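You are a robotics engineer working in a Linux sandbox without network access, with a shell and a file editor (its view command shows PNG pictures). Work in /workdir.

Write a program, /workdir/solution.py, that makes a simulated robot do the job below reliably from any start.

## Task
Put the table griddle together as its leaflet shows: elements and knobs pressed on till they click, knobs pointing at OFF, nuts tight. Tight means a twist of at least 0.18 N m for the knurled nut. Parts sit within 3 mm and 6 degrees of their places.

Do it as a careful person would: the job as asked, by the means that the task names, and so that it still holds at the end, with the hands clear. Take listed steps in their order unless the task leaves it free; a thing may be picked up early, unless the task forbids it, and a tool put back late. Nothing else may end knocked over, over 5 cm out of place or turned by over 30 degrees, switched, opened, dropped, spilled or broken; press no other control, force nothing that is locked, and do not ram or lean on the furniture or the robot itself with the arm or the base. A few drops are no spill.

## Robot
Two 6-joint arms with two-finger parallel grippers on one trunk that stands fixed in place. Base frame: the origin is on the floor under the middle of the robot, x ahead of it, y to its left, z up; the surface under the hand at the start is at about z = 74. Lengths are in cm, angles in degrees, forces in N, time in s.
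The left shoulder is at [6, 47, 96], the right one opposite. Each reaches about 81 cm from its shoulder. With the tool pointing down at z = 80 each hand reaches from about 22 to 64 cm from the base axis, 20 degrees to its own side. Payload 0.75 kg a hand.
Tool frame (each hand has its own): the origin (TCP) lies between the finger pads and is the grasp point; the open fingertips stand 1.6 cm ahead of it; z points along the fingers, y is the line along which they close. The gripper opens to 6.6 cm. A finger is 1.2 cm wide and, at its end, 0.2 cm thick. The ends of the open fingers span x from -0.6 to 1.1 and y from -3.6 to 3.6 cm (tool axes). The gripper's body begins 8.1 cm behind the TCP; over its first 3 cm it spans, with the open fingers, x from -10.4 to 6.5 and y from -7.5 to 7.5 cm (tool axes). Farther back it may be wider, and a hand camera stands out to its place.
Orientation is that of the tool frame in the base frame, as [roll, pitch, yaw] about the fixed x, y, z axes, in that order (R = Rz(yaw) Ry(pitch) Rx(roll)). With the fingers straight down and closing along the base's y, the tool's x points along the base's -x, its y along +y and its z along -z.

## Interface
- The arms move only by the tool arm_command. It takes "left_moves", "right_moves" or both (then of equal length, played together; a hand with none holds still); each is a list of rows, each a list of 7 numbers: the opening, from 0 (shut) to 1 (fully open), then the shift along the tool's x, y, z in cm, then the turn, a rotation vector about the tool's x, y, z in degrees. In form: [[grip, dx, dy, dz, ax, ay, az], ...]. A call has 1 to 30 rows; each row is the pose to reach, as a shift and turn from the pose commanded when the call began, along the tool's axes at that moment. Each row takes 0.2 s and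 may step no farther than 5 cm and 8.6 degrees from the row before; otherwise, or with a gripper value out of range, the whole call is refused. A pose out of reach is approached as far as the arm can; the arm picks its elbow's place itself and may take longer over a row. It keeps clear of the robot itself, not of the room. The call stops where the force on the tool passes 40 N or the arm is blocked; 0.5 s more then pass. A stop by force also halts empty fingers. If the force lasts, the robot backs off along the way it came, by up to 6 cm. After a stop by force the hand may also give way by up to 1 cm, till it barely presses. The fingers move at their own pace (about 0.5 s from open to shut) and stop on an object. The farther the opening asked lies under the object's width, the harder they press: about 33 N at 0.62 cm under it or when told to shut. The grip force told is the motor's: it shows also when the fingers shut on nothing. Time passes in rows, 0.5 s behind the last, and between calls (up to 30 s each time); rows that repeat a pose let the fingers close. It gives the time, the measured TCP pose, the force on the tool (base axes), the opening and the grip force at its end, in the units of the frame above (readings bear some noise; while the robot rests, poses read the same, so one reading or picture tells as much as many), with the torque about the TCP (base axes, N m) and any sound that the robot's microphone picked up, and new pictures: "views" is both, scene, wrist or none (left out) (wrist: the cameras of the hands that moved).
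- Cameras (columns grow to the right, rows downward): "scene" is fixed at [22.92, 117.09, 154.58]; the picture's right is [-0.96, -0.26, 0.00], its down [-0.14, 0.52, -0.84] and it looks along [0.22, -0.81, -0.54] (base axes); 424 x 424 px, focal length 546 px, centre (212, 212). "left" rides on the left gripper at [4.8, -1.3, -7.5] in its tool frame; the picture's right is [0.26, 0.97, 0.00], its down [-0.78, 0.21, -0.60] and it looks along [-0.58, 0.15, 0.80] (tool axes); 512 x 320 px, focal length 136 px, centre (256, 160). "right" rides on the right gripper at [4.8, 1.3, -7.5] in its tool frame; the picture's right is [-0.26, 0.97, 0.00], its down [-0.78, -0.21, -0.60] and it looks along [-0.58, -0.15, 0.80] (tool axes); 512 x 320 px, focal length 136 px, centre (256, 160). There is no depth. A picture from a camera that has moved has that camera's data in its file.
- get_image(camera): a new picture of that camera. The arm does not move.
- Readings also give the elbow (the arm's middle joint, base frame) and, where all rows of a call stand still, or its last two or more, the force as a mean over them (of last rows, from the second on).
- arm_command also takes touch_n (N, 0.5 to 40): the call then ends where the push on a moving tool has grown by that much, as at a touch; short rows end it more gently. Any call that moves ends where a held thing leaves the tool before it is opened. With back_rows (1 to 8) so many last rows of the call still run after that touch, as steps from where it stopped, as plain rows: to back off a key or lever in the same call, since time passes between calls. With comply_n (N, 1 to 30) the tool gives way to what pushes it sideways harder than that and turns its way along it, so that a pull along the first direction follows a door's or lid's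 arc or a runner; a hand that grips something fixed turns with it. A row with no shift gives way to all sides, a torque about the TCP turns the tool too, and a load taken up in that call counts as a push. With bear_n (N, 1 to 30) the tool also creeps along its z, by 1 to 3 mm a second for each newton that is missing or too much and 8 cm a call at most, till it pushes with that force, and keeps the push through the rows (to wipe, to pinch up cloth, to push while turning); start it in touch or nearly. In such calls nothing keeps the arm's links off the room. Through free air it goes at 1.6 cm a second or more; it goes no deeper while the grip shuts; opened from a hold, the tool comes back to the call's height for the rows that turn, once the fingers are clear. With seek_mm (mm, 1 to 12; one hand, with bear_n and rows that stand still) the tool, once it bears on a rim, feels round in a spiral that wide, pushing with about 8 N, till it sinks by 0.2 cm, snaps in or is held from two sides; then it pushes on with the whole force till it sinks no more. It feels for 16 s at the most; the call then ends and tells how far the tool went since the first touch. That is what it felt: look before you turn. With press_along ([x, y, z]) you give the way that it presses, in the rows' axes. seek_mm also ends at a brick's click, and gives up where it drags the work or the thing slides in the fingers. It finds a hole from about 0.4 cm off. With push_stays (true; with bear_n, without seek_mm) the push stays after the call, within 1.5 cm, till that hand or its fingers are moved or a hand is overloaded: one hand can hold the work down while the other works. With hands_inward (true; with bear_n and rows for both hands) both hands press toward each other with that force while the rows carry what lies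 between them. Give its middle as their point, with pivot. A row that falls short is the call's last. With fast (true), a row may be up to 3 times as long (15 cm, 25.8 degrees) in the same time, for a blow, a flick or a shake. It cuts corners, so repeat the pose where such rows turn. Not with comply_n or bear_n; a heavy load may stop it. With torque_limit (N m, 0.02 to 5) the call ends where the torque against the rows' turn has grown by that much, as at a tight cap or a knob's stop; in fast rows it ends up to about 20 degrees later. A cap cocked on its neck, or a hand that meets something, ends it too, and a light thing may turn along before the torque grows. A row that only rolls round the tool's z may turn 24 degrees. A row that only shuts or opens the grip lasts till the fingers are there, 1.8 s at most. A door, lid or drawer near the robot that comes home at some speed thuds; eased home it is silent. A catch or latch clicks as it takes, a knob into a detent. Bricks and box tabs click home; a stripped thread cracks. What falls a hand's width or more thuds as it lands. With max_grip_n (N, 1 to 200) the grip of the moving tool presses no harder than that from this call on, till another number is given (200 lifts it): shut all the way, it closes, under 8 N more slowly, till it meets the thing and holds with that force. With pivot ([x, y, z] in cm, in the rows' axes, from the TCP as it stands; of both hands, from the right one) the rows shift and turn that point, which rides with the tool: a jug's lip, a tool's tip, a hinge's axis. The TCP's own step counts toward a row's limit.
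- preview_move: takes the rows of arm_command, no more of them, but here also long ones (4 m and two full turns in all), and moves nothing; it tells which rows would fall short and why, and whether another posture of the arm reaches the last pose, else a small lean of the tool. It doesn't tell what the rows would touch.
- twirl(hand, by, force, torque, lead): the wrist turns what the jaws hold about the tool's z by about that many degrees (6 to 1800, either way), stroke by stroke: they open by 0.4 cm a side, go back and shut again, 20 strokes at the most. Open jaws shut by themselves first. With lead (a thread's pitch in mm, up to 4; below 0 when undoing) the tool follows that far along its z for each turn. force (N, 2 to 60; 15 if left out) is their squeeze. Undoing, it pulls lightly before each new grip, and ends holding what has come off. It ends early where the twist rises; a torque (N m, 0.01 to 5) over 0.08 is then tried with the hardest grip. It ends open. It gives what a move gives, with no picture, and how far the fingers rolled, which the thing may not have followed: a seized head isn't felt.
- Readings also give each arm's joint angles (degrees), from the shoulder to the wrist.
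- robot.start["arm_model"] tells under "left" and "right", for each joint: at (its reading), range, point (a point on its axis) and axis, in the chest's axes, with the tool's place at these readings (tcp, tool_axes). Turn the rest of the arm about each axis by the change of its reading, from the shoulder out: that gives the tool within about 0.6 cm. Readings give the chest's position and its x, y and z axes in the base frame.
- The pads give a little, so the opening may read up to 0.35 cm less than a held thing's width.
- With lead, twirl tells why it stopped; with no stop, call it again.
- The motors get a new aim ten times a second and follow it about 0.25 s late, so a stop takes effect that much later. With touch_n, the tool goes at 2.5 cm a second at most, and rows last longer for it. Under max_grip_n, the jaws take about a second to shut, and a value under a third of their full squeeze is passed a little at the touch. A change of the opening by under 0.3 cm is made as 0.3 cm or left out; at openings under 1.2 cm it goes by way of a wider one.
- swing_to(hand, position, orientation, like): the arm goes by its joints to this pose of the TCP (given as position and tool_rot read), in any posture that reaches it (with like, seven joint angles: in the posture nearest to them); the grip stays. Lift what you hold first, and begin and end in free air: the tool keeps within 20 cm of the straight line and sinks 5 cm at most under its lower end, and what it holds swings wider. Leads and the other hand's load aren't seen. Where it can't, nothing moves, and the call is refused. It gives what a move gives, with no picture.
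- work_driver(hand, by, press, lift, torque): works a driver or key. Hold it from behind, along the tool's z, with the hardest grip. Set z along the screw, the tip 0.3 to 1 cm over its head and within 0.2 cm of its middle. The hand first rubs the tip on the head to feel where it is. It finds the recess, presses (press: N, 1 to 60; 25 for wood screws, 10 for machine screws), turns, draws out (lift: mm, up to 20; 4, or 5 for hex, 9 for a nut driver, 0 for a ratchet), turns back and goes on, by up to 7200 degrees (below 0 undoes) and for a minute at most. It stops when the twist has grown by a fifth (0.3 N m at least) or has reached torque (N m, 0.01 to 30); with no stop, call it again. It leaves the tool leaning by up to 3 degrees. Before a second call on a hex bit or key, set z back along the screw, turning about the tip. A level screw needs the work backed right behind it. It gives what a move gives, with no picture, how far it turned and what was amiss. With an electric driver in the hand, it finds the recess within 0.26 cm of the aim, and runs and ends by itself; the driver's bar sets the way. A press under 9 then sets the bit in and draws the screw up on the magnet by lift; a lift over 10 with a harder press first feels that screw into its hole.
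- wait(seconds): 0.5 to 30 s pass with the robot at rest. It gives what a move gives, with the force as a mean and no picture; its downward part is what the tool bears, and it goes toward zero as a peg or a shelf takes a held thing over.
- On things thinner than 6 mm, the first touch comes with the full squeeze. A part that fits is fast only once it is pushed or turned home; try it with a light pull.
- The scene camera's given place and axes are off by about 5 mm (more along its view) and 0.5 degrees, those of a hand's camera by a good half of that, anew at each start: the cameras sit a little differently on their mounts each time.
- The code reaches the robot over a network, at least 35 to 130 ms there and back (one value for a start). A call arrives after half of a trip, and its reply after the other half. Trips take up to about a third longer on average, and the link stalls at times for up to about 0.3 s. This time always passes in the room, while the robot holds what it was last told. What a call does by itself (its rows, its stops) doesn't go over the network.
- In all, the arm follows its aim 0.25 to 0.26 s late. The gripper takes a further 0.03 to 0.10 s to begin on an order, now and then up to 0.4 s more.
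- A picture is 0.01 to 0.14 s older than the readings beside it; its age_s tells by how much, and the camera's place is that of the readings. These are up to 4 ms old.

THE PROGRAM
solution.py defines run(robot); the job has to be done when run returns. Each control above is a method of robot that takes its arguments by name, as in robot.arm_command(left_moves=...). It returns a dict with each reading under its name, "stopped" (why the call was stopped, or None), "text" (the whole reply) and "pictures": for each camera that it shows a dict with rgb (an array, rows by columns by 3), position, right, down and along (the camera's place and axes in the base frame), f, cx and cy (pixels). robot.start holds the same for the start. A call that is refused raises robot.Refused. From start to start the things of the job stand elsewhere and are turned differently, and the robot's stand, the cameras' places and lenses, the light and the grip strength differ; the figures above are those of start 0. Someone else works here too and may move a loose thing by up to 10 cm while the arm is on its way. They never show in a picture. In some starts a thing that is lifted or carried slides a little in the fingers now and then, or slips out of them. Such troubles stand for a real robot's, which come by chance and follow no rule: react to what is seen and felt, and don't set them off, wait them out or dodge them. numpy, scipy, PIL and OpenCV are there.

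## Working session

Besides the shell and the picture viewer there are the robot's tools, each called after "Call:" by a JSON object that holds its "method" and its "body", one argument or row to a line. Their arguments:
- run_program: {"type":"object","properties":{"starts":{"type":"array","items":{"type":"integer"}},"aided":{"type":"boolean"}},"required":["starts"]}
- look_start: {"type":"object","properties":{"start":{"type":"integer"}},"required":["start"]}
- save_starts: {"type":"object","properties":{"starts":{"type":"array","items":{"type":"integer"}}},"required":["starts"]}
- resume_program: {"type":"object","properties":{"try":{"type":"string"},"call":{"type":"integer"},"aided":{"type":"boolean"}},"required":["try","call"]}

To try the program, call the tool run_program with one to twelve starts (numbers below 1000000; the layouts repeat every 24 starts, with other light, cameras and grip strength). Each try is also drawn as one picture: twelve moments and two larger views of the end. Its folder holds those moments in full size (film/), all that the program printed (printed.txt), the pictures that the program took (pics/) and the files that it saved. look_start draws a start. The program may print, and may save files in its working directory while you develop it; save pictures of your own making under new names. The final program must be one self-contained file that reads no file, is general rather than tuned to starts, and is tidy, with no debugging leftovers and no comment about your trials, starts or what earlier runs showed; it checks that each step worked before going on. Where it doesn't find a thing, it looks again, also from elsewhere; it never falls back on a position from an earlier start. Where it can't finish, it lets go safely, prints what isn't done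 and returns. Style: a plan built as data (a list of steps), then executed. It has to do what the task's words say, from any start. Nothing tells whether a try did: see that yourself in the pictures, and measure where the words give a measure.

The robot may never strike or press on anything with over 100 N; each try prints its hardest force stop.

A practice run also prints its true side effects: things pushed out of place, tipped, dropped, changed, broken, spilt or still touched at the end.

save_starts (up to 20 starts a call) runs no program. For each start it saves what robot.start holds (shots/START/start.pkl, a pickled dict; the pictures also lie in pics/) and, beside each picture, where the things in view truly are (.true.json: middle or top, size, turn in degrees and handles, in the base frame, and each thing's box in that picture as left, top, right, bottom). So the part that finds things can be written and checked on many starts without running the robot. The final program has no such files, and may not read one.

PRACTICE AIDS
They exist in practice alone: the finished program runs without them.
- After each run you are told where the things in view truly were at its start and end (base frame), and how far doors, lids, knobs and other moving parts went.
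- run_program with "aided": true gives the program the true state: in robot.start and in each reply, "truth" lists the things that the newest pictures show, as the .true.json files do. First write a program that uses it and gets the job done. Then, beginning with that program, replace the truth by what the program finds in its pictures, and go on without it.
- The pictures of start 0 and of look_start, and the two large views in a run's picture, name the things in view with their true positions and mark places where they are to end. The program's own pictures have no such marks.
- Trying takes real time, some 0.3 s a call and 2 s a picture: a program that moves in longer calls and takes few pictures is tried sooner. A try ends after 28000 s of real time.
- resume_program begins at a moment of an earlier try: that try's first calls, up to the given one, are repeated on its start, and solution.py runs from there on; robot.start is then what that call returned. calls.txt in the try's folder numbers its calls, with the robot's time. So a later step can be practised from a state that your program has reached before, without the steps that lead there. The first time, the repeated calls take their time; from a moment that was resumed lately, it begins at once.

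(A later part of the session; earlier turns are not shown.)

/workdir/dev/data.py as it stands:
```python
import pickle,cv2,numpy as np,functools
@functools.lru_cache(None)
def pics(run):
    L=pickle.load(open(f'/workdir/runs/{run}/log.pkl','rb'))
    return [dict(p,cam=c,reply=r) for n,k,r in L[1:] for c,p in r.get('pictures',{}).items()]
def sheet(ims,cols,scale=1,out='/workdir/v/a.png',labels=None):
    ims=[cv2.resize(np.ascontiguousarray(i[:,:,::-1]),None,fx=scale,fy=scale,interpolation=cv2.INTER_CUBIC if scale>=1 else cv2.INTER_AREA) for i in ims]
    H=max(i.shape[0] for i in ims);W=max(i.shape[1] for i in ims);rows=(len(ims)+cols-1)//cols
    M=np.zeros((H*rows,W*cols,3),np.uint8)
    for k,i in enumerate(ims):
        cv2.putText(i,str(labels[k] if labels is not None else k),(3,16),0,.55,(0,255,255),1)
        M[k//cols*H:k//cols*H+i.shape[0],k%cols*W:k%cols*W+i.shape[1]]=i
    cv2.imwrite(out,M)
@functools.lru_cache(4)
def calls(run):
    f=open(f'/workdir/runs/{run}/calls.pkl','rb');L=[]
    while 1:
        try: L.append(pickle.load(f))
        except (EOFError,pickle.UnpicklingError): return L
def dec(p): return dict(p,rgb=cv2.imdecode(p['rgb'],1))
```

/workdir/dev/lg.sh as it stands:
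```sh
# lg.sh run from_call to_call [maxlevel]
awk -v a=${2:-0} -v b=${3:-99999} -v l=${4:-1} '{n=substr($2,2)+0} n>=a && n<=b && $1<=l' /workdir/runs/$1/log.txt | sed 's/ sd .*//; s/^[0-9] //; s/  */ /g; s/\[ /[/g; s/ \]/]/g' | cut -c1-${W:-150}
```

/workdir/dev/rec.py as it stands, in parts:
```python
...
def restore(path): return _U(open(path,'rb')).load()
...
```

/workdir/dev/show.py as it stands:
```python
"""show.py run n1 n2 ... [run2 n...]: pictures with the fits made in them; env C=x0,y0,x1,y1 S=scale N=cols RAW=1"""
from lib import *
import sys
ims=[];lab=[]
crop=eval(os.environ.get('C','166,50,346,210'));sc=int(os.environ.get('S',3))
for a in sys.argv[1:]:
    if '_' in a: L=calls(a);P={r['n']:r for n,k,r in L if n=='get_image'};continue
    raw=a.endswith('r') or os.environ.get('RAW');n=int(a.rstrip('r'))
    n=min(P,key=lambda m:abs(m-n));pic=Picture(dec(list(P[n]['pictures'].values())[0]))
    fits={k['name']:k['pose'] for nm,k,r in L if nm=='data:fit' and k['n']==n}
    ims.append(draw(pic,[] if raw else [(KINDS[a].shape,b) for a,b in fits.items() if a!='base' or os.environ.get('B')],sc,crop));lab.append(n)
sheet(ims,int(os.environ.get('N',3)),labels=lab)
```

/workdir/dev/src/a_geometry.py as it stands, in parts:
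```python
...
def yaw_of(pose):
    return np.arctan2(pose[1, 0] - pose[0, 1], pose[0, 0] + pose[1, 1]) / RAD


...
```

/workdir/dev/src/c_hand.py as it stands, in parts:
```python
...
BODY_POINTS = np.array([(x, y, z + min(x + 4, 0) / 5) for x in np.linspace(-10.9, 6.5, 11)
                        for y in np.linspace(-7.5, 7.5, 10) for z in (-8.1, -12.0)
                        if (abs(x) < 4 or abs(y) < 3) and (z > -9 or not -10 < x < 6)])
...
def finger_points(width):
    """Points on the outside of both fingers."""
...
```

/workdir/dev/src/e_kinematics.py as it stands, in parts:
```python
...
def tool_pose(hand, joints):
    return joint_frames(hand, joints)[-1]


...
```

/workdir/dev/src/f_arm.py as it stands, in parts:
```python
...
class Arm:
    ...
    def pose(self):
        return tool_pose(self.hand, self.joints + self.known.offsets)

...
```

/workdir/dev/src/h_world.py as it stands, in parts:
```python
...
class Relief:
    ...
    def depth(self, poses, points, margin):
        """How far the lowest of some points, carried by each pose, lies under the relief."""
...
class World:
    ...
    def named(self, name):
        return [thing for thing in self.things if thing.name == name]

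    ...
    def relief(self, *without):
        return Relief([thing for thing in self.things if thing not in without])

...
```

```bash
cd /workdir/dev; for r in 028_start44 028_start45 028_start46 028_start47 029_start49 029_start50 029_start51; do echo $r; W=150 sh lg.sh $r 0 99999 1 | awk '/pick heating/{p=1} /== step 6/{p=0} p' | grep "pick\|peck\|press\|CHECK" | cut -c1-110; done | head -120; sed -n 1,159p src/c_parts.py | grep -n -A22 "def element_shape"
```

```text
028_start44
[258 462s] pick heating element right [55.79 -31.44 74.] lean 12.0 skew 0 [17.46 42.39 85.22 -1.78 42.08 21.48
[271 488s] peck 0 offset [0. 0.] at [0.07 0.07 0.06 -0.06 -0.01 0.19] sunk 0.59 of 0.33
[272 489s] press 10 [0.08 0.07 0.05] [-0.5 -0.4 15.]
[273 490s] press 16 [0.06 0.05 0.02] [-0.6 -0.3 18.]
[274 492s] press 21 [0.06 0.03 -0.09] [7.2 9. 26.4]
[279 497s] CHECK heating element seated 0.79 astray 0.79 share 0.77 [0.01 0.04 -0.02] [0.07 -0.15 0.08] True
[279 497s] pick heating element right [42.47 -31.66 74.] lean 0.0 skew 0 [21.34 30.51 108.74 4. 41.68 20.06]
[292 521s] peck 0 offset [0. 0.] at [0.03 -0.01 0.13 -0.02 -0.06 0.25] sunk 0.52 of 0.33
[293 522s] press 10 [0.04 -0.01 0.11] [-0.4 0.9 15.1]
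[294 524s] press 16 [0.04 -0.02 0.08] [0.4 0.5 21.7]
[295 525s] press 21 [0.03 -0.02 0.] [1.2 1.2 25.8]
[300 530s] CHECK heating element seated 0.81 astray 0.81 share 0.86 [0.02 0.02 -0.03] [0.03 -0.41 0.13] True
028_start45
[265 464s] pick heating element right [53.55 -27.52 74.] lean 18.0 skew 0 [26.44 39.22 93.5 -17.67 29.05 40.76
[279 494s] peck 0 offset [0. 0.] at [0.18 0.11 0.73 0.41 -0.5 0.18] sunk -0.08 of 0.33
[280 497s] peck 1 offset [-0.04 0.04] at [0.02 0. 0.11 0.45 -0.01 -0.12] sunk 0.54 of 0.33
[281 499s] press 10 [0.01 -0.01 0.07] [6.9 9.1 12.3]
[282 500s] press 16 [0. -0.03 0.06] [4.8 5.4 15.5]
[283 502s] press 21 [0.04 -0.02 0.03] [3. 3.7 20.2]
[284 503s] press 25 [0.04 0. -0.07] [4.6 4. 21.7]
[289 508s] CHECK heating element seated 0.75 astray 0.75 share 0.73 [-0. 0.04 -0.02] [-0.05 -0.15 -0.01] True
[289 508s] pick heating element right [37.02 -31.72 74.] lean 0.0 skew 0 [26.8 24.01 122.66 -2.58 30.37 125.13
[302 534s] peck 0 offset [0. 0.] at [0.05 0.02 0.07 -0.02 -0.3 0.21] sunk 0.58 of 0.33
[303 536s] press 10 [0.04 0.02 0.05] [0.4 0.6 12.6]
[304 537s] press 16 [0.05 0.02 0.02] [-2.7 -2.1 20.]
[305 538s] press 21 [0.05 -0.02 -0.07] [1.3 1. 27.1]
[310 544s] CHECK heating element seated 0.82 astray 0.82 share 0.83 [0.01 0.02 -0.02] [0.26 -0.24 0.12] True
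028_start46
[255 454s] pick heating element right [53.98 -29.41 74.] lean 12.0 skew 0 [23.39 41.75 86.69 -10.63 40.05 42.8
[268 481s] peck 0 offset [0. 0.] at [0.31 -0.01 0.86 0.29 -0.36 -0.15] sunk -0.21 of 0.33
[269 484s] peck 1 offset [-0.04 0.04] at [-0.01 -0.01 0.1 0.02 -0.13 0.] sunk 0.55 of 0.33
[270 486s] press 10 [0. 0.04 0.07] [4.4 5.9 14.4]
[271 487s] press 16 [0. 0.02 0.04] [4.7 7.8 20.2]
[272 489s] press 21 [-0.01 0.01 0.03] [1.2 1.8 22.3]
[273 490s] press 25 [0.01 0.04 -0.06] [5.5 7.5 26.4]
[278 495s] CHECK heating element seated 0.83 astray 0.83 share 0.72 [-0.01 0.04 -0.03] [0.22 -0.12 -0.16] True
[278 495s] pick heating element right [35.27 -29.85 74.] lean 0.0 skew 0 [30.64 24.1 122.09 -0.19 31.63 37.23]
[291 520s] peck 0 offset [0. 0.] at [0.02 -0.02 0.05 -0.03 0.02 0.06] sunk 0.6 of 0.33
[292 521s] press 10 [0.03 0.01 0.02] [1.5 1.7 15.]
[293 522s] press 16 [0.07 0.02 0.] [0.5 2.9 21.1]
[294 524s] press 21 [0.04 0.03 -0.1] [-2.6 -2.8 23.2]
[299 529s] CHECK heating element seated 0.86 astray 0.86 share 0.83 [0.01 0.02 -0.02] [0.04 -0.19 -0.07] True
028_start47
[267 464s] pick heating element right [46.68 -26.47 74.] lean 18.0 skew 0 [31.31 32.42 107.41 -22.29 28.1 55.3
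[280 491s] peck 0 offset [0. 0.] at [0.06 -0.01 0.09 0.05 0.05 -0.13] sunk 0.56 of 0.33
[281 492s] press 10 [0.06 -0.05 0.08] [6.7 10.3 13.6]
[282 494s] press 16 [0.06 -0.06 0.07] [4.2 6.8 17.2]
[283 495s] press 21 [0.08 -0.05 0.08] [2.8 4.5 20.9]
[284 496s] press 25 [0.08 -0.06 0.07] [3. 1.9 24.6]
[285 498s] press 28 [0.08 -0.06 0.06] [4.8 6.6 27.]
[286 499s] press 31 [0.09 -0.04 -0.06] [9.4 13.3 28.3]
[291 505s] CHECK heating element seated 0.77 astray 0.77 share 0.76 [-0. 0.04 -0.02] [0.22 -0.16 -0.] True
[291 505s] pick heating element right [30.16 -22.27 74.] lean 0.0 skew 0 [45.95 24.57 121.28 1.39 34.55 -49.92
[304 530s] peck 0 offset [0. 0.] at [0.06 0.01 0.08 0.02 -0.28 0.43] sunk 0.57 of 0.33
[305 531s] press 10 [0.07 0.01 0.06] [-3.9 -3.7 15.7]
[306 532s] press 16 [0.05 0. -0.04] [3.8 4.5 21.2]
[311 538s] CHECK heating element seated 0.83 astray 0.83 share 0.87 [0.03 0.03 -0.02] [0.1 -0.39 0.41] True
029_start49
[312 537s] pick heating element right [52.7 -25.8 74.] lean 6.0 skew 0 [25.05 51.66 66.15 -1.21 65.6 -7.31]
[325 565s] peck 0 offset [0. 0.] at [0.04 0.02 0.07 -0.02 0.05 -0.03] sunk 0.58 of 0.45
[326 566s] press 10 [0.01 0.01 0.06] [0.8 0.7 15.]
[327 568s] press 16 [-0.06 -0.02 0.06] [4.1 3.6 17.4]
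[328 569s] press 21 [-0.06 -0.02 0.06] [3.8 4.6 19.7]
[329 570s] press 25 [-0.06 -0.01 0.04] [4.8 5. 25.8]
[330 572s] press 28 [-0.06 0.03 -0.07] [6.4 7.4 27.3]
[335 577s] CHECK heating element seated 0.75 astray 0.76 share 0.87 [0.01 0.03 -0.05] [-0.73 -0.6 -0.] True
[335 577s] pick heating element right [34.38 -26.76 74.] lean 12.0 skew 0 [39.82 21.17 129.72 -19.84 17.71 -12
[348 604s] peck 0 offset [0. 0.] at [0.09 -0. 0.05 -0.1 0.05 0.16] sunk 0.6 of 0.45
[349 606s] press 10 [0.09 0.02 -0.] [-0.7 -0.5 14.1]
[350 607s] press 16 [0.09 0.03 -0.02] [-2.5 -4.8 20.8]
[355 612s] CHECK heating element seated 0.66 astray 0.64 share 0.92 [-0.01 -0.05 -0.05] [-0.29 0.5 -0.32] True
029_start50
[327 555s] pick heating element right [50.42 -29.34 74.] lean 12.0 skew 0 [25.87 36.91 97.05 -15.96 34.93 40.0
[341 585s] peck 0 offset [0. 0.] at [0.06 0.04 0.1 0.07 -0.18 -0.16] sunk 0.55 of 0.45
[342 586s] press 10 [0.04 0.02 0.08] [-0.6 -1.5 13.7]
[343 587s] press 16 [0.02 -0. 0.07] [3.4 8.2 18.9]
[344 589s] press 21 [0.01 0. 0.06] [3.6 3.2 24.2]
[345 590s] press 25 [0.02 0.04 -0.01] [2.6 2.8 23.6]
[350 596s] CHECK heating element seated 0.8 astray 0.8 share 0.77 [-0.01 0.05 -0.02] [0.19 -0.1 -0.05] True
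[350 596s] pick heating element right [29.2 -23.22 74.] lean 12.0 skew 0 [41.33 20.58 131.37 19.68 20.96 106.7
[364 628s] peck 0 offset [0. 0.] at [0.02 0.02 0.14 -0.18 -0.11 -0.07] sunk 0.51 of 0.45
[365 630s] press 10 [0. 0.04 0.13] [0.5 0.9 13.5]
[366 631s] press 16 [-0.02 0.03 0.12] [2.9 3.9 19.3]
[367 632s] press 21 [-0.04 0.02 0.02] [6.5 7.9 20.5]
[372 637s] CHECK heating element seated 0.72 astray 0.72 share 0.93 [-0.01 -0.01 0.03] [0.71 0.11 -0.11] True
029_start51
[293 482s] pick heating element right [36.65 -36.03 74.] lean 6.0 skew 0 [21.77 20.05 131.11 -8.05 23.97 -156.
[306 508s] peck 0 offset [0. 0.] at [-0. 0.04 0.1 0.07 0.2 -0.14] sunk 0.55 of 0.45
[307 510s] press 10 [0.02 0.03 0.09] [-1.5 -2.3 17.8]
[308 511s] press 16 [0.02 -0.02 -0.01] [-0.8 0. 24.7]
[313 516s] CHECK heating element seated 0.8 astray 0.81 share 0.92 [-0.01 -0.02 0.] [0.35 0.17 -0.38] True
[313 516s] pick heating element right [49.44 -36.15 74.] lean 0.0 skew 0 [14.54 37.49 94.98 -2.7 48.18 12.04]
[327 544s] peck 0 offset [0. 0.] at [0.03 0.01 0.12 -0.13 -0.06 0.13] sunk 0.53 of 0.45
[328 546s] press 10 [0.03 -0. 0.12] [-1. -0.2 13.1]
[329 547s] press 16 [0.02 -0.02 0.11] [0.5 0.4 20.1]
[330 548s] press 21 [0.01 -0.03 0.08] [0.9 1.3 22.2]
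[331 550s] press 25 [-0.02 0.01 0.01] [2.5 4.7 25.6]
[336 555s] CHECK heating element seated 0.87 astray 0.87 share 0.88 [0.03 0.03 -0.03] [-0.44 -0.16 0.24] True
68:def element_shape():
69-    """The origin is under the middle of the plug."""
70-    shape = slab_shape(1.8, 0.98, 1.47, DARK, step=0.3)
71-    corners = np.array([(1.305, -0.98), (1.305, -2.016), (4.016, -2.016), (4.016, -8.043),
72-                        (1.406, -8.043), (1.406, -3.824), (0, -3.824)])
73-    path = [corners[0]]
74-    for a, b, c, radius in zip(corners, corners[1:], corners[2:], (0.54,) + 4 * (0.854,)):
75-        path += [b + radius * (unit(a - b) * (1 - np.sin(angle)) + unit(c - b) * (1 - np.cos(angle)))
76-                 for angle in np.linspace(0, np.pi / 2, 4)]
77-    for side in (-1, 1):
78-        shape.ring(side * 0.9, 0, 1.47, 0.274)
79-        for a, b in zip(path, path[1:] + [corners[-1]]):
80-            shape.tube((side * a[0], a[1], 0.317), (side * b[0], b[1], 0.317), 0.3, DARK, 0.6)
81-        for a, b in zip(corners, corners[1:]):
82-            grow = 0.2 - 0.6 * np.abs(unit(b - a))
83-            low, high = np.minimum(a, b) - grow, np.maximum(a, b) + grow
84-            shape.solid(side * low[0], side * high[0], low[1], high[1], 0.12, 0.52)
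85-    return shape
86-
87-
88-def pin_shape():
89-    shape = Shape(step=0.15)
90-    shape.cylinder(0, 0, 0.78, 1.72, 3.15, foot=1, chamfer=0.12)
```

```bash
cd /workdir/dev; cat t2.py; python t2.py 029_start48 582 601 right | cut -c1-200; W=250 sh lg.sh 029_start48 582 630 3 | grep -v "measure\|roll call" | head -40
```

```text
from lib import *
import sys
L=calls(sys.argv[1]);h=sys.argv[4]
for n,k,r in L:
    if int(sys.argv[2])<=r.get('n',0)<=int(sys.argv[3]) and n not in('get_image',) and not n.startswith('data'):
        m=k.get(h+'_moves')
        print(r['n'],n[:4],len(m) if m else '', r.get(h+'_position'), r.get(h+'_joint angles'), r.get(h+'_grip_width'), r.get(h+'_contact_force'))
583 arm_ 21 [42.15, -22.24, 84.87] [47.0, 17.1, 0.0, 122.7, -72.6, 30.0, 110.9] 4.9 [2.6, 2.9, -3.6]
585 arm_ 8 [42.32, -22.25, 81.78] [46.9, 22.3, 0.0, 122.8, -81.5, 29.1, 121.6] 4.9 [0.0, -1.7, 2.1]
587 arm_ 30 [42.78, -22.28, 79.82] [47.3, 26.6, 0.0, 122.4, -90.2, 31.0, 132.9] 4.8 [-2.4, -1.6, 3.3]
588 arm_ 2 [42.68, -22.43, 79.74] [47.3, 26.5, 0.0, 122.6, -90.2, 31.0, 132.9] 4.9 [1.9, 1.9, -2.2]
589 arm_ 2 [42.65, -22.84, 79.77] [46.9, 26.2, 0.0, 123.0, -89.6, 30.9, 131.7] 6.02 [-4.2, -4.1, 2.3]
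590 arm_ 6 [42.48, -22.96, 82.88] [46.8, 20.6, 0.0, 123.6, -81.3, 30.8, 121.5] 6.11 [-0.4, -0.1, -3.4]
591 arm_ 12 [45.49, -22.35, 90.71] [31.0, 25.0, 0.0, 84.5, 2.5, 70.1, 46.1] 1.25 [-5.1, -2.6, -1.1]
592 swin  [45.62, -22.41, 90.72] [30.8, 25.1, 0.0, 84.2, 2.5, 70.1, 46.0] 1.25 [-4.9, -3.4, -0.9]
594 arm_ 17 [43.31, -18.74, 90.62] [36.4, 25.1, 0.0, 84.4, 1.9, 69.4, -48.0] 1.25 [-3.0, -1.4, 0.1]
596 arm_ 18 [42.32, -22.2, 84.81] [37.0, 17.8, 0.0, 111.3, -10.5, 34.2, -147.9] 5.54 [4.4, 3.2, -2.3]
598 arm_ 8 [42.47, -22.22, 81.99] [37.0, 21.4, 0.0, 112.6, -13.1, 29.3, -144.5] 5.54 [-1.0, -1.0, 1.6]
600 arm_ 30 [43.42, -23.17, 77.13] [35.4, 28.4, 0.0, 113.4, -18.4, 20.8, -138.4] 5.38 [-3.9, -8.5, 16.3]
601 arm_ 3 [43.43, -23.17, 77.1] [35.3, 28.5, 0.0, 113.3, -17.6, 20.8, -139.1] 5.41 [-8.2, -10.8, 19.9]
[582 999s] candidates heating element [(0.8, 42.9, -22.5), (0.37, 31.1, -19.4)]
[582 999s] candidates heating element [(0.5, 42.4, -10.1), (0.42, 45.8, -16.8), (0.34, 47.6, -11.7), (0.49, 42.0, -15.3), (0.18, 56.5, -6.9), (0.17, 49.8, -13.8), (0.13, 59.2, -10.2)]
[582 999s] candidates heating element [(0.29, 43.7, -18.7), (0.16, 56.4, -11.7), (0.27, 45.1, -3.5), (0.38, 46.0, -17.3), (0.3, 48.1, -13.0), (0.35, 50.8, -14.1), (0.31, 50.3, -0.3)]
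[582 999s] FOUND heating element [42.85 -22.5 73.97] 0.02
[582 999s] choose 1.06 [(11.9, 'right'), (12.4, 'right')]
[582 999s] pick heating element right [42.85 -22.5 74.] lean 42.0 skew 0 [46.87 32.19 122.39 -98.02 29.52 140.36]
[585 1011s] approach [-0.01 -0.01 0.09 -0.22 -0.11 0.1] lag [0. 0.6 -0.33 0.15 0.12 0.08] F [0. -1.7 2.1]
[595 1028s] candidates heating element [(0.81, 42.9, -22.5), (0.38, 31.1, -19.5)]
[595 1028s] candidates heating element [(0.42, 42.5, -10.4), (0.36, 46.2, -17.4), (0.45, 41.6, -15.4), (0.31, 48.6, -12.5), (0.3, 40.6, -11.4), (0.25, 50.4, 3.7), (0.24, 51.2, -14.2)]
[595 1028s] candidates heating element [(0.26, 44.3, -19.8), (0.28, 45.4, -4.0), (0.38, 46.0, -17.3), (0.47, 55.9, -11.6), (0.36, 50.8, -14.1), (0.2, 52.5, -10.3), (0.37, 51.9, -14.1)]
[595 1028s] FOUND heating element [42.89 -22.48 73.96] 0.03
[595 1028s] choose 1.06 [(12.8, 'right'), (12.4, 'right')]
[595 1028s] pick heating element right [42.89 -22.48 74.] lean 18.0 skew 14 [37.01 29.86 113.01 -17.69 20.84 -139.27]
[598 1040s] approach [-0.01 0.24 -0.04 0.08 0.17 0.27] lag [-0.11 0.29 0.04 -0.23 0.1 0.33] F [-1. -1. 1.6]
[601 1048s] approach [-0.91 1.15 -0.94 -0.63 0.76 2.27] lag [-1.73 -0.97 0.24 0.05 0.3 0.44] F [-8.2 -10.8 19.9]
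[601 1048s] TROUBLE the hand does not get to its place
[609 1064s] candidates heating element [(0.81, 43.0, -22.4), (0.38, 31.2, -19.5)]
[609 1064s] candidates heating element [(0.4, 42.5, -10.3), (0.48, 45.6, -16.9), (0.42, 47.9, -11.9), (0.58, 41.5, -15.4), (0.25, 51.3, -14.4), (0.19, 52.3, 1.1), (0.08, 59.7, -6.2)]
[609 1064s] candidates heating element [(0.15, 56.3, -11.7), (0.25, 44.3, -19.9), (0.29, 46.5, -18.5), (0.29, 41.8, -11.2), (0.39, 51.6, -14.1), (0.41, 57.4, -8.7), (0.18, 52.2, -9.9)]
[609 1064s] FOUND heating element [43.02 -22.44 73.97] 0.03
[609 1064s] choose 1.06 [(12.8, 'right'), (13.1, 'right')]
[609 1064s] pick heating element right [43.02 -22.44 74.] lean 30.0 skew 0 [43.03 30.49 117.56 -64.46 21.43 -75.98]
[612 1075s] approach [0.01 0.07 0.05 -0.05 0.13 0.13] lag [-0.1 0.37 0.07 -0.5 0.1 0.78] F [0.4 1.5 3.2]
[623 1097s] candidates heating element [(0.81, 43.0, -22.4), (0.37, 31.2, -19.5)]
[623 1097s] candidates heating element [(0.46, 42.6, -10.4), (0.46, 45.7, -16.8), (0.29, 44.8, -17.6), (0.56, 41.5, -15.3), (0.33, 47.6, -11.6), (0.18, 50.2, -13.8), (0.11, 59.4, -8.7)]
[623 1097s] candidates heating element [(0.27, 45.0, -3.5), (0.27, 44.5, -19.8), (0.35, 45.9, -17.3), (0.43, 55.0, -12.5), (0.18, 52.2, -9.9), (0.15, 56.5, -11.6), (0.35, 50.9, -13.4)]
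[623 1097s] FOUND heating element [43.02 -22.43 73.96] 0.04
[623 1097s] choose 1.06 [(15.8, 'right'), (13.1, 'right')]
[623 1097s] pick heating element right [43.02 -22.43 74.] lean 24.0 skew 14 [37.91 29.26 116.15 -36.58 14.99 59.73]
[626 1108s] approach [0.02 0.04 -0.02 -0.22 0.09 -0.16] lag [-0.22 0.21 0.21 0.14 -0.24 -0.13] F [0.7 0.5 2.2]
[629 1115s] approach [-0.95 1.04 -1.1 -0.12 1.04 1.56] lag [-1.45 -1.22 0.26 -0.46 0.71 0.25] F [-12.8 -14.3 27.8]
[629 1115s] TROUBLE the hand does not get to its place
```

```bash
cd /workdir/dev; cat src/i_planner.py src/j_survey.py
```

```text
# --------------------------------------------------------------------------------------
# Choosing arms, grips and places. Costs are infinite where something can't be done.
# --------------------------------------------------------------------------------------

SKEWS = (0, -14, 14, -28, 28, -42, 42, -55, 55)
HOP_COST, SLIDE_COST = 5.0, 5.0


@dataclass
class Choice:
    """A way to take a thing: straight to its goal, or first to a spot on the way."""
    cost: float = np.inf
    arm: Arm = None
    grip: Grip = None
    spot: np.ndarray = None


def reach_costs(arm, tools):
    farther = tools.copy()
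    farther[..., :3, 3] += 0.4 * unit((tools[..., :3, 3] - SHOULDERS[arm.hand]) * LEVEL)
    joints = arm.joints_at(farther)
    margin = np.minimum(joint_margin(joints), arm.margin(raised(tools, 5)))
    margin[tools[..., 2, 2] > -0.55] = 0
    near = (margin > 0) & (tools[..., 0, 3] - 12 * tools[..., 0, 2] < 32)
    margin[near] = np.minimum(margin[near], 12 * (trunk_gap(arm.hand, joints[near]) - 0.9))
    cost = 4 * np.exp(-np.abs(margin) / 5) + (joints[..., 5] / 220) ** 2
    for pose in arm.mishaps:
        cost += 3 * (np.abs((tools - pose) * (5, 5, 5, 0.5)).max(axis=(-1, -2)) < 1)
    return np.where(margin > 0, cost, np.inf)


def grip_costs(arm, poses, grips, relief=None, slack=None):
    """What each grip costs with the thing at each pose. Slack is how far the fingers open."""
    tools = np.asarray(poses)[:, None] @ np.array([grip.pose for grip in grips])
    costs = reach_costs(arm, tools)
    openings = np.array([grip.opening if slack is None else grip.width + slack for grip in grips])
    for opening in set(openings) if relief else ():
        chosen, fingers = np.isfinite(costs) & (openings == opening), finger_points(opening)
        inside, near, close = (relief.depth(tools[chosen], fingers, margin) for margin in (-0.25, 0.25, 1.0))
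        blocked = (inside > (0 if slack is None else 0.3)) | (relief.depth(tools[chosen], BODY_POINTS, 1.0) > -0.5)
        crowding = 4 * np.clip(near, 0, 2) + np.clip(close, 0, 2)
        costs[chosen] += np.where(blocked, np.inf, crowding * (1.0 if slack is None else 0.15))
    return costs


class Goal:
    """Where a thing is to go, and what each arm's grips cost there."""

    def __init__(self, arms, kind, pose, relief, yaws=None):
        self.relief, self.options = relief, {}
        grips = [grip for grip in kind.grips() if kind.fixing != "screw" or grip.pose[2, 2] < -0.999]
        self.poses = np.array([raised(pose, kind.drop(grips[0].pose)) @ turn(z=yaw) for yaw in yaws or kind.yaws()])
        upright = len(grips)
        grips += [grip for posture in range(len(kind.toppled)) for grip in kind.grips(posture=posture + 1)]
        for arm in arms:
            costs = grip_costs(arm, self.poses, grips, relief, 0.2).min(axis=0)
            costs += [grip.cost for grip in grips]
            best = [k for rank, k in enumerate(np.argsort(costs))
                    if np.isfinite(costs[k]) and (rank < 40 or k >= upright)]
            if best:
                self.options[arm] = [grips[k] for k in best], costs[best]

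    def from_poses(self, poses, relief):
        """The best choice for taking the thing here from each of some poses."""
        choices = [Choice()] * len(poses)
        for arm, (grips, there) in self.options.items():
            for k, costs in enumerate(grip_costs(arm, poses, grips, relief) + there):
                if costs.min() < choices[k].cost:
                    choices[k] = Choice(costs.min(), arm, grips[costs.argmin()])
        return choices


def free_spots(world, thing, relief, posture):
    """Poses at which a thing can be set down: on the table, or on the flat plate once it is in."""
    rng = np.random.default_rng(0)
    outline = carry(posture, thing.kind.shape.samples[::2, :3]) * LEVEL
    spots = np.array([flat_pose(x, y, TABLE, rng.uniform(0, 360))
                      for x in np.arange(23, 72, 1.2) for y in np.arange(-56, 56, 1.2)])
    spots = spots[world.in_work_area(carry(spots, outline), 1.8).all(axis=1)
                  & (relief.depth(spots, outline, 2.25) < 0.05)]
    flat, ribbed = (world.named(name)[0] for name in ("flat plate", "ribbed plate"))
    if flat.seat is not None:
        upper = np.array([flat.pose @ flat_pose(x, y, DECK - LEDGE, rng.uniform(0, 360))
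                          for x in np.arange(-5, 5.1, 0.25) for y in np.arange(-3, 4.1, 0.7)])
        spots = np.concatenate([spots, upper[~ribbed.covers(carry(upper, outline), 0).any(axis=1)
                                             & (relief.depth(upper, outline, 1.0) < 0.5)]])
    return spots @ posture


def choose_hop(arms, world, thing, goal, ghosts=()):
    """The best way to set a thing down where it is easier to take on. Ghosts keep places free."""
    present = world.relief(thing)
    future = Relief([other for other in world.things if other is not thing] + list(ghosts))
    grips, best = thing.kind.grips(SKEWS, thing.lie), Choice()
    places = np.concatenate([free_spots(world, thing, future, thing.kind.postures()[k]) for k in {0, thing.lie}])
    for arm in arms:
        here = grip_costs(arm, [thing.pose], grips, present)[0] + [grip.cost for grip in grips]
        usable = [k for k in np.argsort(here) if here[k] < here.min() + 8]
        usable = usable[:10] + usable[10::len(usable) // 40 + 1]
        spots = places
        for relief in (None, future) if usable and len(spots) else ():
            onward = np.array([choice.cost for choice in goal.from_poses(spots, relief)])
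            apart = np.linalg.norm(spots[:, :2, 3] - goal.poses[0, :2, 3], axis=1)
            way = np.linalg.norm(spots[:, :2, 3] - thing.pose[:2, 3], axis=1)
            onward = np.minimum(onward, 30 + 0.3 * apart) + 0.015 * (way + apart)
            costs = grip_costs(arm, spots, [grips[k].square() for k in usable], relief)
            costs += here[usable] + onward[:, None]
            spot, grip = np.unravel_index(costs.argmin(), costs.shape)
            if relief and costs.min() + HOP_COST < best.cost:
                best = Choice(costs.min() + HOP_COST, arm, grips[usable[grip]], spots[spot])
            spots = spots[np.argsort(costs.min(axis=1))[:60]]
    return best


def slide_path(start, end, step=2.5):
    """Poses of the base on its way over the table; its ends move by a step at most."""
    swing, way = wrap(yaw_of(end) - yaw_of(start)), (end - start)[:2, 3]
    count = int((norm(way) + abs(swing) * RAD * 14) / step) + 1
    return [flat_pose(*(start[:2, 3] + part * way), start[2, 3], yaw_of(start) + part * swing)
            for part in np.linspace(0, 1, count + 1)[1:]]


def in_the_way(world, end):
    """The things that the base would hit, or leave no room to grip, on its way to a pose."""
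    ghosts = [Thing("base", pose) for pose in slide_path(world.base.pose, end, 4)]
    body = np.array([(14.1, 9.85, 0), (17.55, 4.75, MIDDLE)])
    found = []
    for thing in [thing for thing in world.things[1:] if thing.seat is None]:
        checks = [(ghost, thing.kind.shape.samples[::4, :3], 1.2) for ghost in ghosts]
        checks += [(ghosts[-1], [(x, y, 0)], 2.9) for x, y, *_ in thing.kind.bites[:1]]
        for ghost, points, margin in checks if norm((thing.pose - end)[:2, 3]) < 42 else ():
            x, y, _ = carry(inverse(ghost.pose) @ thing.pose, points).T[:, :, None]
            if ((np.abs(x) < body[:, 0] + margin) & (np.abs(y - body[:, 2]) < body[:, 1] + margin)).any():
                found.append(thing)
                break
    return found


def seat_costs(arms, world, poses, seats):
    """What it costs to bring parts to some seats, with the base at each of some poses."""
    costs = np.zeros(len(poses))
    for name, seat in seats:
        kind, by_arm = KINDS[name], []
        grips = [grip for grip in kind.grips() if grip.cost < (0.01 if kind.fixing == "screw" else 3.5)]
        grips = grips[::1 if kind.period else 3]
        for arm in arms:
            there = grip_costs(arm, poses @ seat, grips) + [grip.cost for grip in grips]
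            away = min(norm((thing.pose[:3, 3] - SHOULDERS[arm.hand])[:2]) for thing in world.named(name))
            by_arm.append(there.min(axis=1) + (away > 68) * kind.bulk * HOP_COST)
        costs += np.minimum(np.min(by_arm, axis=0), 200)
    return costs


def choose_work_pose(arms, world, seats, later):
    """Where the base should stand for some seats; if it can be, for the later ones too."""
    facing = 90 * np.sign(yaw_of(world.base.pose))
    poses = [flat_pose(x, y, TABLE, facing + yaw) for x in np.arange(33, 52, 1.2)
             for y in np.arange(-12, 9, 1.5) for yaw in range(-30, 31, 5)]
    corners = [(x, y, 0) for x in (-14.1, 14.1) for y in (-9.85, 9.85)]
    poses = np.array([world.base.pose] + [pose for pose in poses
                                          if world.in_work_area(carry(pose, corners), 0.5).all()])
    costs, then = (seat_costs(arms, world, poses, some) for some in (seats, later))
    costs += np.minimum(then, then.min() + SLIDE_COST)
    costs[1:] += SLIDE_COST
    best = costs[0], 0
    for k in np.argsort(costs):
        if costs[k] < best[0]:
            clearing = sum(0.6 * thing.kind.bulk ** 3 for thing in in_the_way(world, poses[k]))
            best = min(best, (costs[k] + clearing, k))
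    note(1, "work pose", poses[best[1]][:2, 3], yaw_of(poses[best[1]]), best[0], costs[best[1]], costs.min(), costs[0])  #D
    return poses[best[1]], poses[then.argmin() if later else best[1]]
# --------------------------------------------------------------------------------------
# Moving about and looking: calibrating the arms and finding the things.
# --------------------------------------------------------------------------------------

PEEP = 1.3  # the opening at which the fingers hide least
TABLE_VIEWS = ((32, 36), (44, 36), (56, 36), (68, 36), (77, 32), (64, 20), (50, 20), (37, 20), (32, 4))
# Shift of the target from the base's middle, distance, roll, lean outward and sideways.
BASE_VIEWS = ((-3, 3, 21, 40, 0, 0), (-3, 0, 19, 110, 20, 15), (-3, 5, 21, 40, 35, -15),
              (-4, 0, 19, -20, 10, 18), (-3, 4, 22, -70, 25, -12))


class Surveyor:
    def __init__(self, robot):
        self.robot, self.world = robot, World()
        self.arms = [Arm(robot, hand) for hand in HANDS]

    def other(self, arm):
        return self.arms[arm is self.arms[0]]

    def lift_needed(self, arm, poses, opening, gap):
        """How far poses must be raised for the hand and its load to clear everything by a gap."""
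        points = [BODY_POINTS, finger_points(opening)]
        if arm.load:
            points.append(carry(arm.held, arm.load.kind.shape.samples[::3, :3]))
        depth = self.world.relief(arm.load).depth(poses, np.vstack(points), 1.0 if gap < 1 else 2.0)
        return np.maximum(depth + gap, 0)

    def route(self, arm, pose, opening):
        """Poses that lead to a pose: up, across over everything in the way, and down."""
        start = arm.pose
        line = np.array([tool_pose(arm.hand, joints + arm.known.offsets)
                         for joints in arm.line(arm.joints, arm.joints_at(pose), 6)])
        lifts = self.lift_needed(arm, line, max(opening, arm.width), 1.8)
        if not lifts.any():
            return [pose]
        level = (line[:, 2, 3] + lifts)[lifts > 0].max()
        return [raised(end, max(level - end[2, 3], 0)) for end in (start, pose)] + [pose]

    def carrying_route(self, arm, pose):
        """Poses that keep a load low, and as far as can be off the table's edge and other things."""
        line = tool_pose(arm.hand, np.array([arm.joints] + arm.line(arm.joints, arm.joints_at(pose), 7))
                         + arm.known.offsets)
        aside = unit(np.cross((pose - arm.pose)[:3, 3], UP))
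        bow = np.minimum(1.5 * np.sin(np.linspace(0, np.pi, len(line))), 1)[:, None] * aside
        outline, routes = carry(arm.held, arm.load.kind.shape.samples[::3, :3]), []
        for width in (0, -3, 3, -6, 6, -10, 10, -15, 15):
            poses = line.copy()
            poses[:, :3, 3] += width * bow
            steps = np.linalg.norm(np.diff(carry(poses, outline)[..., :2], axis=0), axis=-1).max(axis=1)
            way = np.r_[0, np.cumsum(steps)]
            least = poses[:, 2, 3] - 20 + self.lift_needed(arm, raised(poses, -20), arm.width, 1.8)
            least[[0, -1]] = np.maximum(least, poses[:, 2, 3])[[0, -1]]
            poses[:, 2, 3] = (least - 1.2 * np.maximum(np.abs(way - way[:, None]) - 1, 0)).max(axis=1)
            middles = carry(poses, outline).mean(axis=1)
            risk = 1 + (middles[:, 2] - TABLE) / 3 * (1 + 2 * sum(
                ~self.world.in_work_area(middles, margin) for margin in (0, 2, 4, 6, 8, 10, 12)))
            routes.append((risk[1:] @ steps + 1e3 * np.maximum(1 - arm.margin(poses), 0).sum()
                           + 1e4 * np.maximum(1 - trunk_gap(arm.hand, arm.joints_at(poses)), 0).sum(), poses))
        return [*min(routes, key=lambda route: route[0])[1], pose]

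    def park(self, arm):
        pose = shift(30, 48 * arm.side, 98) @ DOWN
        if norm((arm.pose - pose)[:3, 3]) > 4:
            arm.move(*self.route(arm, pose, arm.opening))

    def travel(self, arm, pose, opening=None):
        """Takes a hand to a pose in free air, once the other hand is out of its way."""
        self.park(self.other(arm))
        opening = arm.opening if opening is None else opening
        if arm.load:
            arm.glide(self.carrying_route(arm, pose), 10)
        else:
            arm.move(*self.route(arm, pose, opening), opening=opening)
        arm.fix_aim()

    def view(self, arm, target, distance, roll=None, lean=0, aside=0):
        """A picture of a point, past the fingers; None if the arm can't get there."""
        bearing = np.arctan2(*(np.array(target) - SHOULDERS[arm.hand])[1::-1]) / RAD
        roll = -bearing - 15 * arm.side if roll is None else roll
        for angle in range(lean, 70, 3):
            pose = (flat_pose(*target, bearing) @ turn(x=aside) @ turn(y=-angle) @ turn(z=roll)
                    @ DOWN @ shift(-3.0, 0, 7.5 - distance))
            if arm.margin(pose) > 3:
                self.travel(arm, raised(pose, self.lift_needed(arm, pose, PEEP, 2.0)), PEEP)
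                return arm.picture()
        return None

    def close_looks(self, point):
        """Two pictures of a point from nearby."""
        arm = min(self.arms, key=lambda arm: norm(point - SHOULDERS[arm.hand]))
        pictures = [self.view(arm, point, 15, roll, lean) for roll, lean in ((0, 0), (60, 20))]
        return [picture for picture in pictures if picture]

    def overview(self, point):
        """A picture of the table around a point from each hand."""
        pictures = [self.view(arm, point + (0, 9 * arm.side, 0), 27) for arm in self.arms]
        return [picture for picture in pictures if picture]

    def find_cameras(self):
        """Finds from the open fingers where each camera truly sits on its hand."""
        for arm in self.arms:
            arm.fix_aim()
            pictures = [arm.picture(masked=False)]
            self.park(arm)
            pictures.append(arm.picture(masked=False))
            arm.move(flat_pose(44, 28 * arm.side, 94, -15 * arm.side) @ DOWN)
            pictures.append(arm.picture(masked=False))
            fits = [finger_fit(picture, arm.known.mount, arm.width, 1.2) for picture in pictures]
            note(1, "mount", [(round(f.quality, 2), inverse(f.pose)[:3, 3]) for f in fits])  #D
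            arm.known.mount = inverse(max(fits, key=lambda fit: fit.quality).pose)

    def find_base(self):
        """Finds the base roughly, in the scene picture or else in the hands' pictures."""
        shape, found = KINDS["base"].shape, []
        for arm, x, y in [(None, 0, 0)] + [(arm, x, y * arm.side) for x, y in ((50, 8), (56, -4), (40, 16))
                                           for arm in self.arms]:
            if arm:
                picture = self.view(arm, (x, y, TABLE + DECK), 28)
            else:
                picture = Picture(self.robot.get_image(camera="scene")["pictures"]["scene"])
            guesses = TopView([picture], 0.6, (20, -50), (95, 50)).guesses(shape, 360)
            for (pose, _), yaw in itertools.product(itertools.islice(guesses, 2), (0, 180)):
                fit = locate(picture, shape, inverse(picture.pose) @ pose @ turn(z=yaw),
                             spread(1, 1, 0.6, *[2 if arm else 0.5] * 2, 3))
                found.append((fit.quality, picture.pose @ fit.pose))
            quality, pose = max(found, key=lambda entry: entry[0])
            note(1, "base", quality, pose[:3, 3], yaw_of(pose))  #D
            if quality > 0.57:
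                return flat_pose(*pose[:2, 3], TABLE, yaw_of(pose))
        raise Impasse("the base was not found")

    def calibrate(self, pictures, landmarks, scale):
        """Corrects the joint readings so that all pictures agree on where the landmarks stand."""
        known, sightings = {arm.hand: arm.known for arm in self.arms}, []
        for picture in pictures:
            for number, thing in enumerate(landmarks):
                expected = inverse(picture.pose) @ thing.pose
                if (norm(expected[:3, 3]) < 42
                        and Outline(picture, thing.kind.shape, expected).share > (0.8 if number else 0.3)):
                    wrist = inverse(known[picture.hand].mount @ expected) @ shift(z=-10)
                    doubt = moved_spread(wrist, spread(0.9, 0.9, 0.6, 2.5, 2.5, 3)) * scale ** 2
                    fit = self.world.fit(picture, thing, doubt)
                    if fit.quality > 0.55:
                        sightings.append((picture.hand, picture.joints, number, fit))
            picture.forget()
        poses = [flat_pose(*thing.pose[:2, 3], TABLE, yaw_of(thing.pose)) for thing in landmarks]
        misfits = calibrate(known, sightings, poses)
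        for thing, pose in zip(landmarks, poses):
            self.world.put(thing, pose)
        for picture in pictures:
            picture.pose = known[picture.hand].camera(picture.joints)
        hands = [sighting[0] for sighting, misfit in zip(sightings, misfits) if misfit < 4]
        note(1, "calibrate", len(misfits), [hands.count(h) for h in HANDS], np.median(misfits), *[k.offsets for k in known.values()], poses[0][:2, 3], yaw_of(poses[0]))  #D
        return min(hands.count(hand) for hand in HANDS) >= 3

    def sweep(self, arm, roll=None):
        """Pictures of the table on one arm's side."""
        middle = self.world.base.pose[1, 3]
        pictures = [self.view(arm, (x, middle + y * arm.side, TABLE), 27, roll) for x, y in TABLE_VIEWS]
        return [picture for picture in pictures if picture]

    def find_surroundings(self, pictures):
        world, view = self.world, TopView(pictures, 0.8, (10, -66), (100, 75))
        world.corner = max(itertools.islice(view.guesses(table_shape(), 24), 8),
                           key=lambda guess: guess[1] * table_share(pictures, guess[0], world.base))[0]
        stands = (pose for pose, _ in view.guesses(KINDS["leaflet"].shape, 24)
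                  if pose[0, 3] > world.base.pose[0, 3] + 11 and abs(pose[1, 3] - world.base.pose[1, 3]) < 15)
        world.things += [Thing("leaflet", pose) for pose in itertools.islice(stands, 1)]
        note(1, "corner", world.corner[:2, 3], yaw_of(world.corner), "leaflet", (world.things[-1].pose - world.corner)[:2, 3], yaw_of(world.things[-1].pose))  #D

    def find(self, view, name, count, postures=(np.eye(4),)):
        """Adds up to so many things of a kind. Doubtful ones are looked at from nearby."""
        found = []
        candidates = [entry for posture in postures for entry in self.world.candidates(view, name, count, posture)]
        for quality, thing in sorted(candidates, key=lambda entry: -entry[0]):
            if len(found) < count and not any(other.covers(thing.pose[:3, 3], 0) for other in found):
                if 0.28 < quality < thing.kind.sure:
                    quality = self.world.judge(self.close_looks(thing.pose[:3, 3]), thing)
                    note(1, "close look", name, quality, thing.pose[:2, 3])  #D
                if quality > thing.kind.sure:
                    found.append(thing)
                    self.world.things.append(thing)
        return found

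    def survey(self):
        """Calibrates the arms and finds all the parts."""
        world, pictures = self.world, []
        self.find_cameras()
        world.things = [Thing("base", self.find_base())]
        for arm in self.arms[::-1]:
            pictures += self.sweep(arm)
            for x, y, distance, roll, lean, aside in BASE_VIEWS:
                target = world.base.pose[:3, 3] + (x, y * arm.side, DECK)
                pictures.append(self.view(arm, target, distance, roll * arm.side, lean, aside * arm.side))
        pictures = [picture for picture in pictures if picture]
        if not [self.calibrate(pictures, [world.base], scale) for scale in (1.0, 0.25)][-1]:
            raise Trouble("the hands' cameras do not agree on where the base is")
        self.find_surroundings(pictures)
        for roll in (70, -70, None):
            view = TopView(pictures)
            for name, count in INVENTORY.items():
                if len(world.named(name)) < count:
                    self.find(view, name, count - len(world.named(name)))
            missing = [name for name, count in INVENTORY.items() if len(world.named(name)) < count]
            if not missing or roll is None:
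                break
            pictures += [picture for arm in self.arms for picture in self.sweep(arm, roll)]
        if missing:
            raise Trouble("not found: " + ", ".join(missing))
        note(1, "ribbing", [ribbing(pictures, plate) for plate in world.named("flat plate")])  #D
        max(world.named("flat plate"), key=lambda plate: ribbing(pictures, plate)).name = "ribbed plate"
        self.calibrate(pictures, [thing for thing in world.things if thing.name in (
            "base", "flat plate", "ribbed plate", "heating element", "side handle")], 0.2)
        for thing in world.things[1:]:
            if thing.name != "leaflet":
                world.judge(pictures, thing)
        rack = world.named("rack")[0].pose
        world.things += [Thing(name, rack @ shift(x, y, RACK_FLOOR), posture=shift(z=RACK_FLOOR))
                         for name, x, y in RACK_SLOTS]
        keep("survey", things=[(t.name, t.pose) for t in world.things], corner=world.corner)  #D
```

```bash
cd /workdir/dev; cat src/c_hand.py; cat > /tmp/a.py <<'E'
from lib import *
f=restore('/workdir/runs/029_start48/state_5.pkl')[0]
for t in f.world.things: print(t.name,t.pose[:3,3].round(1),round(yaw_of(t.pose)))
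a=f.arms[1]
for j in ([47.3, 26.6, 122.4, -90.2, 31.0, 132.9],[35.4, 28.4, 113.4, -18.4, 20.8, -138.4]):
    p=tool_pose('right',np.array(j)+a.known.offsets);print(p.round(2))
    r=f.world.relief(f.world.named('heating element')[0] if f.world.named('heating element')[0].seat is None else f.world.named('heating element')[1])
    print(r.depth(p,BODY_POINTS,1.0), r.depth(p,finger_points(5),0.25))
E
PYTHONPATH=. python /tmp/a.py; C=0,0,512,320 S=1 N=2 python show.py 029_start48 586r 599r 602r 608r
```

```text
# --------------------------------------------------------------------------------------
# The gripper's own shape, in the tool frame.
# --------------------------------------------------------------------------------------

TIP, OPEN, EMPTY = 1.55, 6.6, 0.08
BITE = np.array([0.25, 0.0, 1.0])
TIPS = np.array([(-0.4, 0, TIP), (0.9, 0, TIP)])
DOWN = turn(y=180)
BODY_POINTS = np.array([(x, y, z + min(x + 4, 0) / 5) for x in np.linspace(-10.9, 6.5, 11)
                        for y in np.linspace(-7.5, 7.5, 10) for z in (-8.1, -12.0)
                        if (abs(x) < 4 or abs(y) < 3) and (z > -9 or not -10 < x < 6)])


def on_finger(side, width, points):
    """Tool frame points from (x, distance behind the finger's inner face, z)."""
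    x, depth, z = np.array(points, float).T
    return np.c_[x, side * (width / 2 + 0.162 - 0.1 * z + depth), z]


def finger_points(width):
    """Points on the outside of both fingers."""
    points = []
    for back in (0, 0.5, 1.0, 1.6, 2.3, 3.1, 4.0, 5.2, 6.7):
        depth = np.interp(back, (0, 1, 2, 3, 4.5, 7), (0.2, 0.55, 0.9, 1.2, 1.75, 2.9))
        low, high = min(-0.07 - 0.36 * back, -0.6), 3.0 if back > 6 else 0.9 + 0.2 * back
        points += [(x, d, TIP - back) for x in (low, high) for d in (0, depth)]
        points.append(((low + high) / 2, depth, TIP - back))
    return np.vstack([on_finger(side, width, points) for side in (-1, 1)])


def finger_shape(width, sides=(-1, 1)):
    """The finger edges that the hand's camera sees; of the given sides, the inner face too."""
    shape = Shape(step=0.2)
    for side in (-1, 1):
        edges = [((0.95, 0.289, 1.3), (1.81, 1.71, -2.95), DARK, 1)]
        if side in sides:
            edges += [((-2.59, 0, -5.45), (-0.07, 0, TIP), DARK, 1),
                      ((-0.07, 0, TIP), (0.8, 0, TIP), DARK, 2),
                      ((0.286, 0, -0.224), (-1.873, 0, -6.25), EITHER, 1),
                      ((0.286, 0, -0.224), (1.24, 0, -4.95), EITHER, 1)]
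        for a, b, tone, weight in edges:
            shape.line(*on_finger(side, width, (a, b)[::-side]), tone, weight)
    return shape


FINGER_HULLS = (
    [(-0.07, 0, TIP), (0.9, 0, TIP), (0.9, 0.22, TIP), (-2.8, 0, -6), (2.4, 0, -6),
     (2.43, 2.73, -6), (-2.0, 2.73, -6)],
    [(x, depth, z) for depth in (0, 2.9) for x, z in
     ((1.95, -3.7), (2.8, -4.7), (3.0, -5.2), (2.9, -6.0), (2.7, -9), (-2, -9), (-2.6, -5.5))])


def finger_mask(picture, mount, width):
    """The pixels that the fingers cover."""
    mask = np.zeros(picture.covered.shape, np.uint8)
    for side, hull in itertools.product((-1, 1), FINGER_HULLS):
        pixels = picture.project(carry(inverse(mount), on_finger(side, width, hull)))
        cv2.fillConvexPoly(mask, cv2.convexHull(pixels.astype(np.int32)), 1)
    return cv2.dilate(mask, np.ones((5, 5), np.uint8)) > 0


def finger_fit(picture, mount, width, sigma):
    """Fits the tool's pose in its camera's frame to the fingers in the picture."""
    sides = (-1, 1) if width > 5 else (-np.sign(mount[1, 3]),)
    doubt = moved_spread(mount, spread(0.2, 0.2, 0.45, 0.2, 0.2, 0.2)) * sigma ** 2
    return locate(picture, finger_shape(width, sides), inverse(mount), doubt)Traceback (most recent call last):
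  File "/tmp/a.py", line 1, in <module>
    from lib import *
  File "/workdir/dev/lib.py", line 3, in <module>
    for _f in sorted(glob.glob('/workdir/dev/src/[a-y]_*.py')): exec(compile(open(_f).read(),_f,'exec'))
                                                                ~~~~^^^^^^^^^^^^^^^^^^^^^^^^^^^^^^^^^^^^
  File "/workdir/dev/src/a_geometry.py", line 5, in <module>
    import cv2
ModuleNotFoundError: No module named 'cv2'
```

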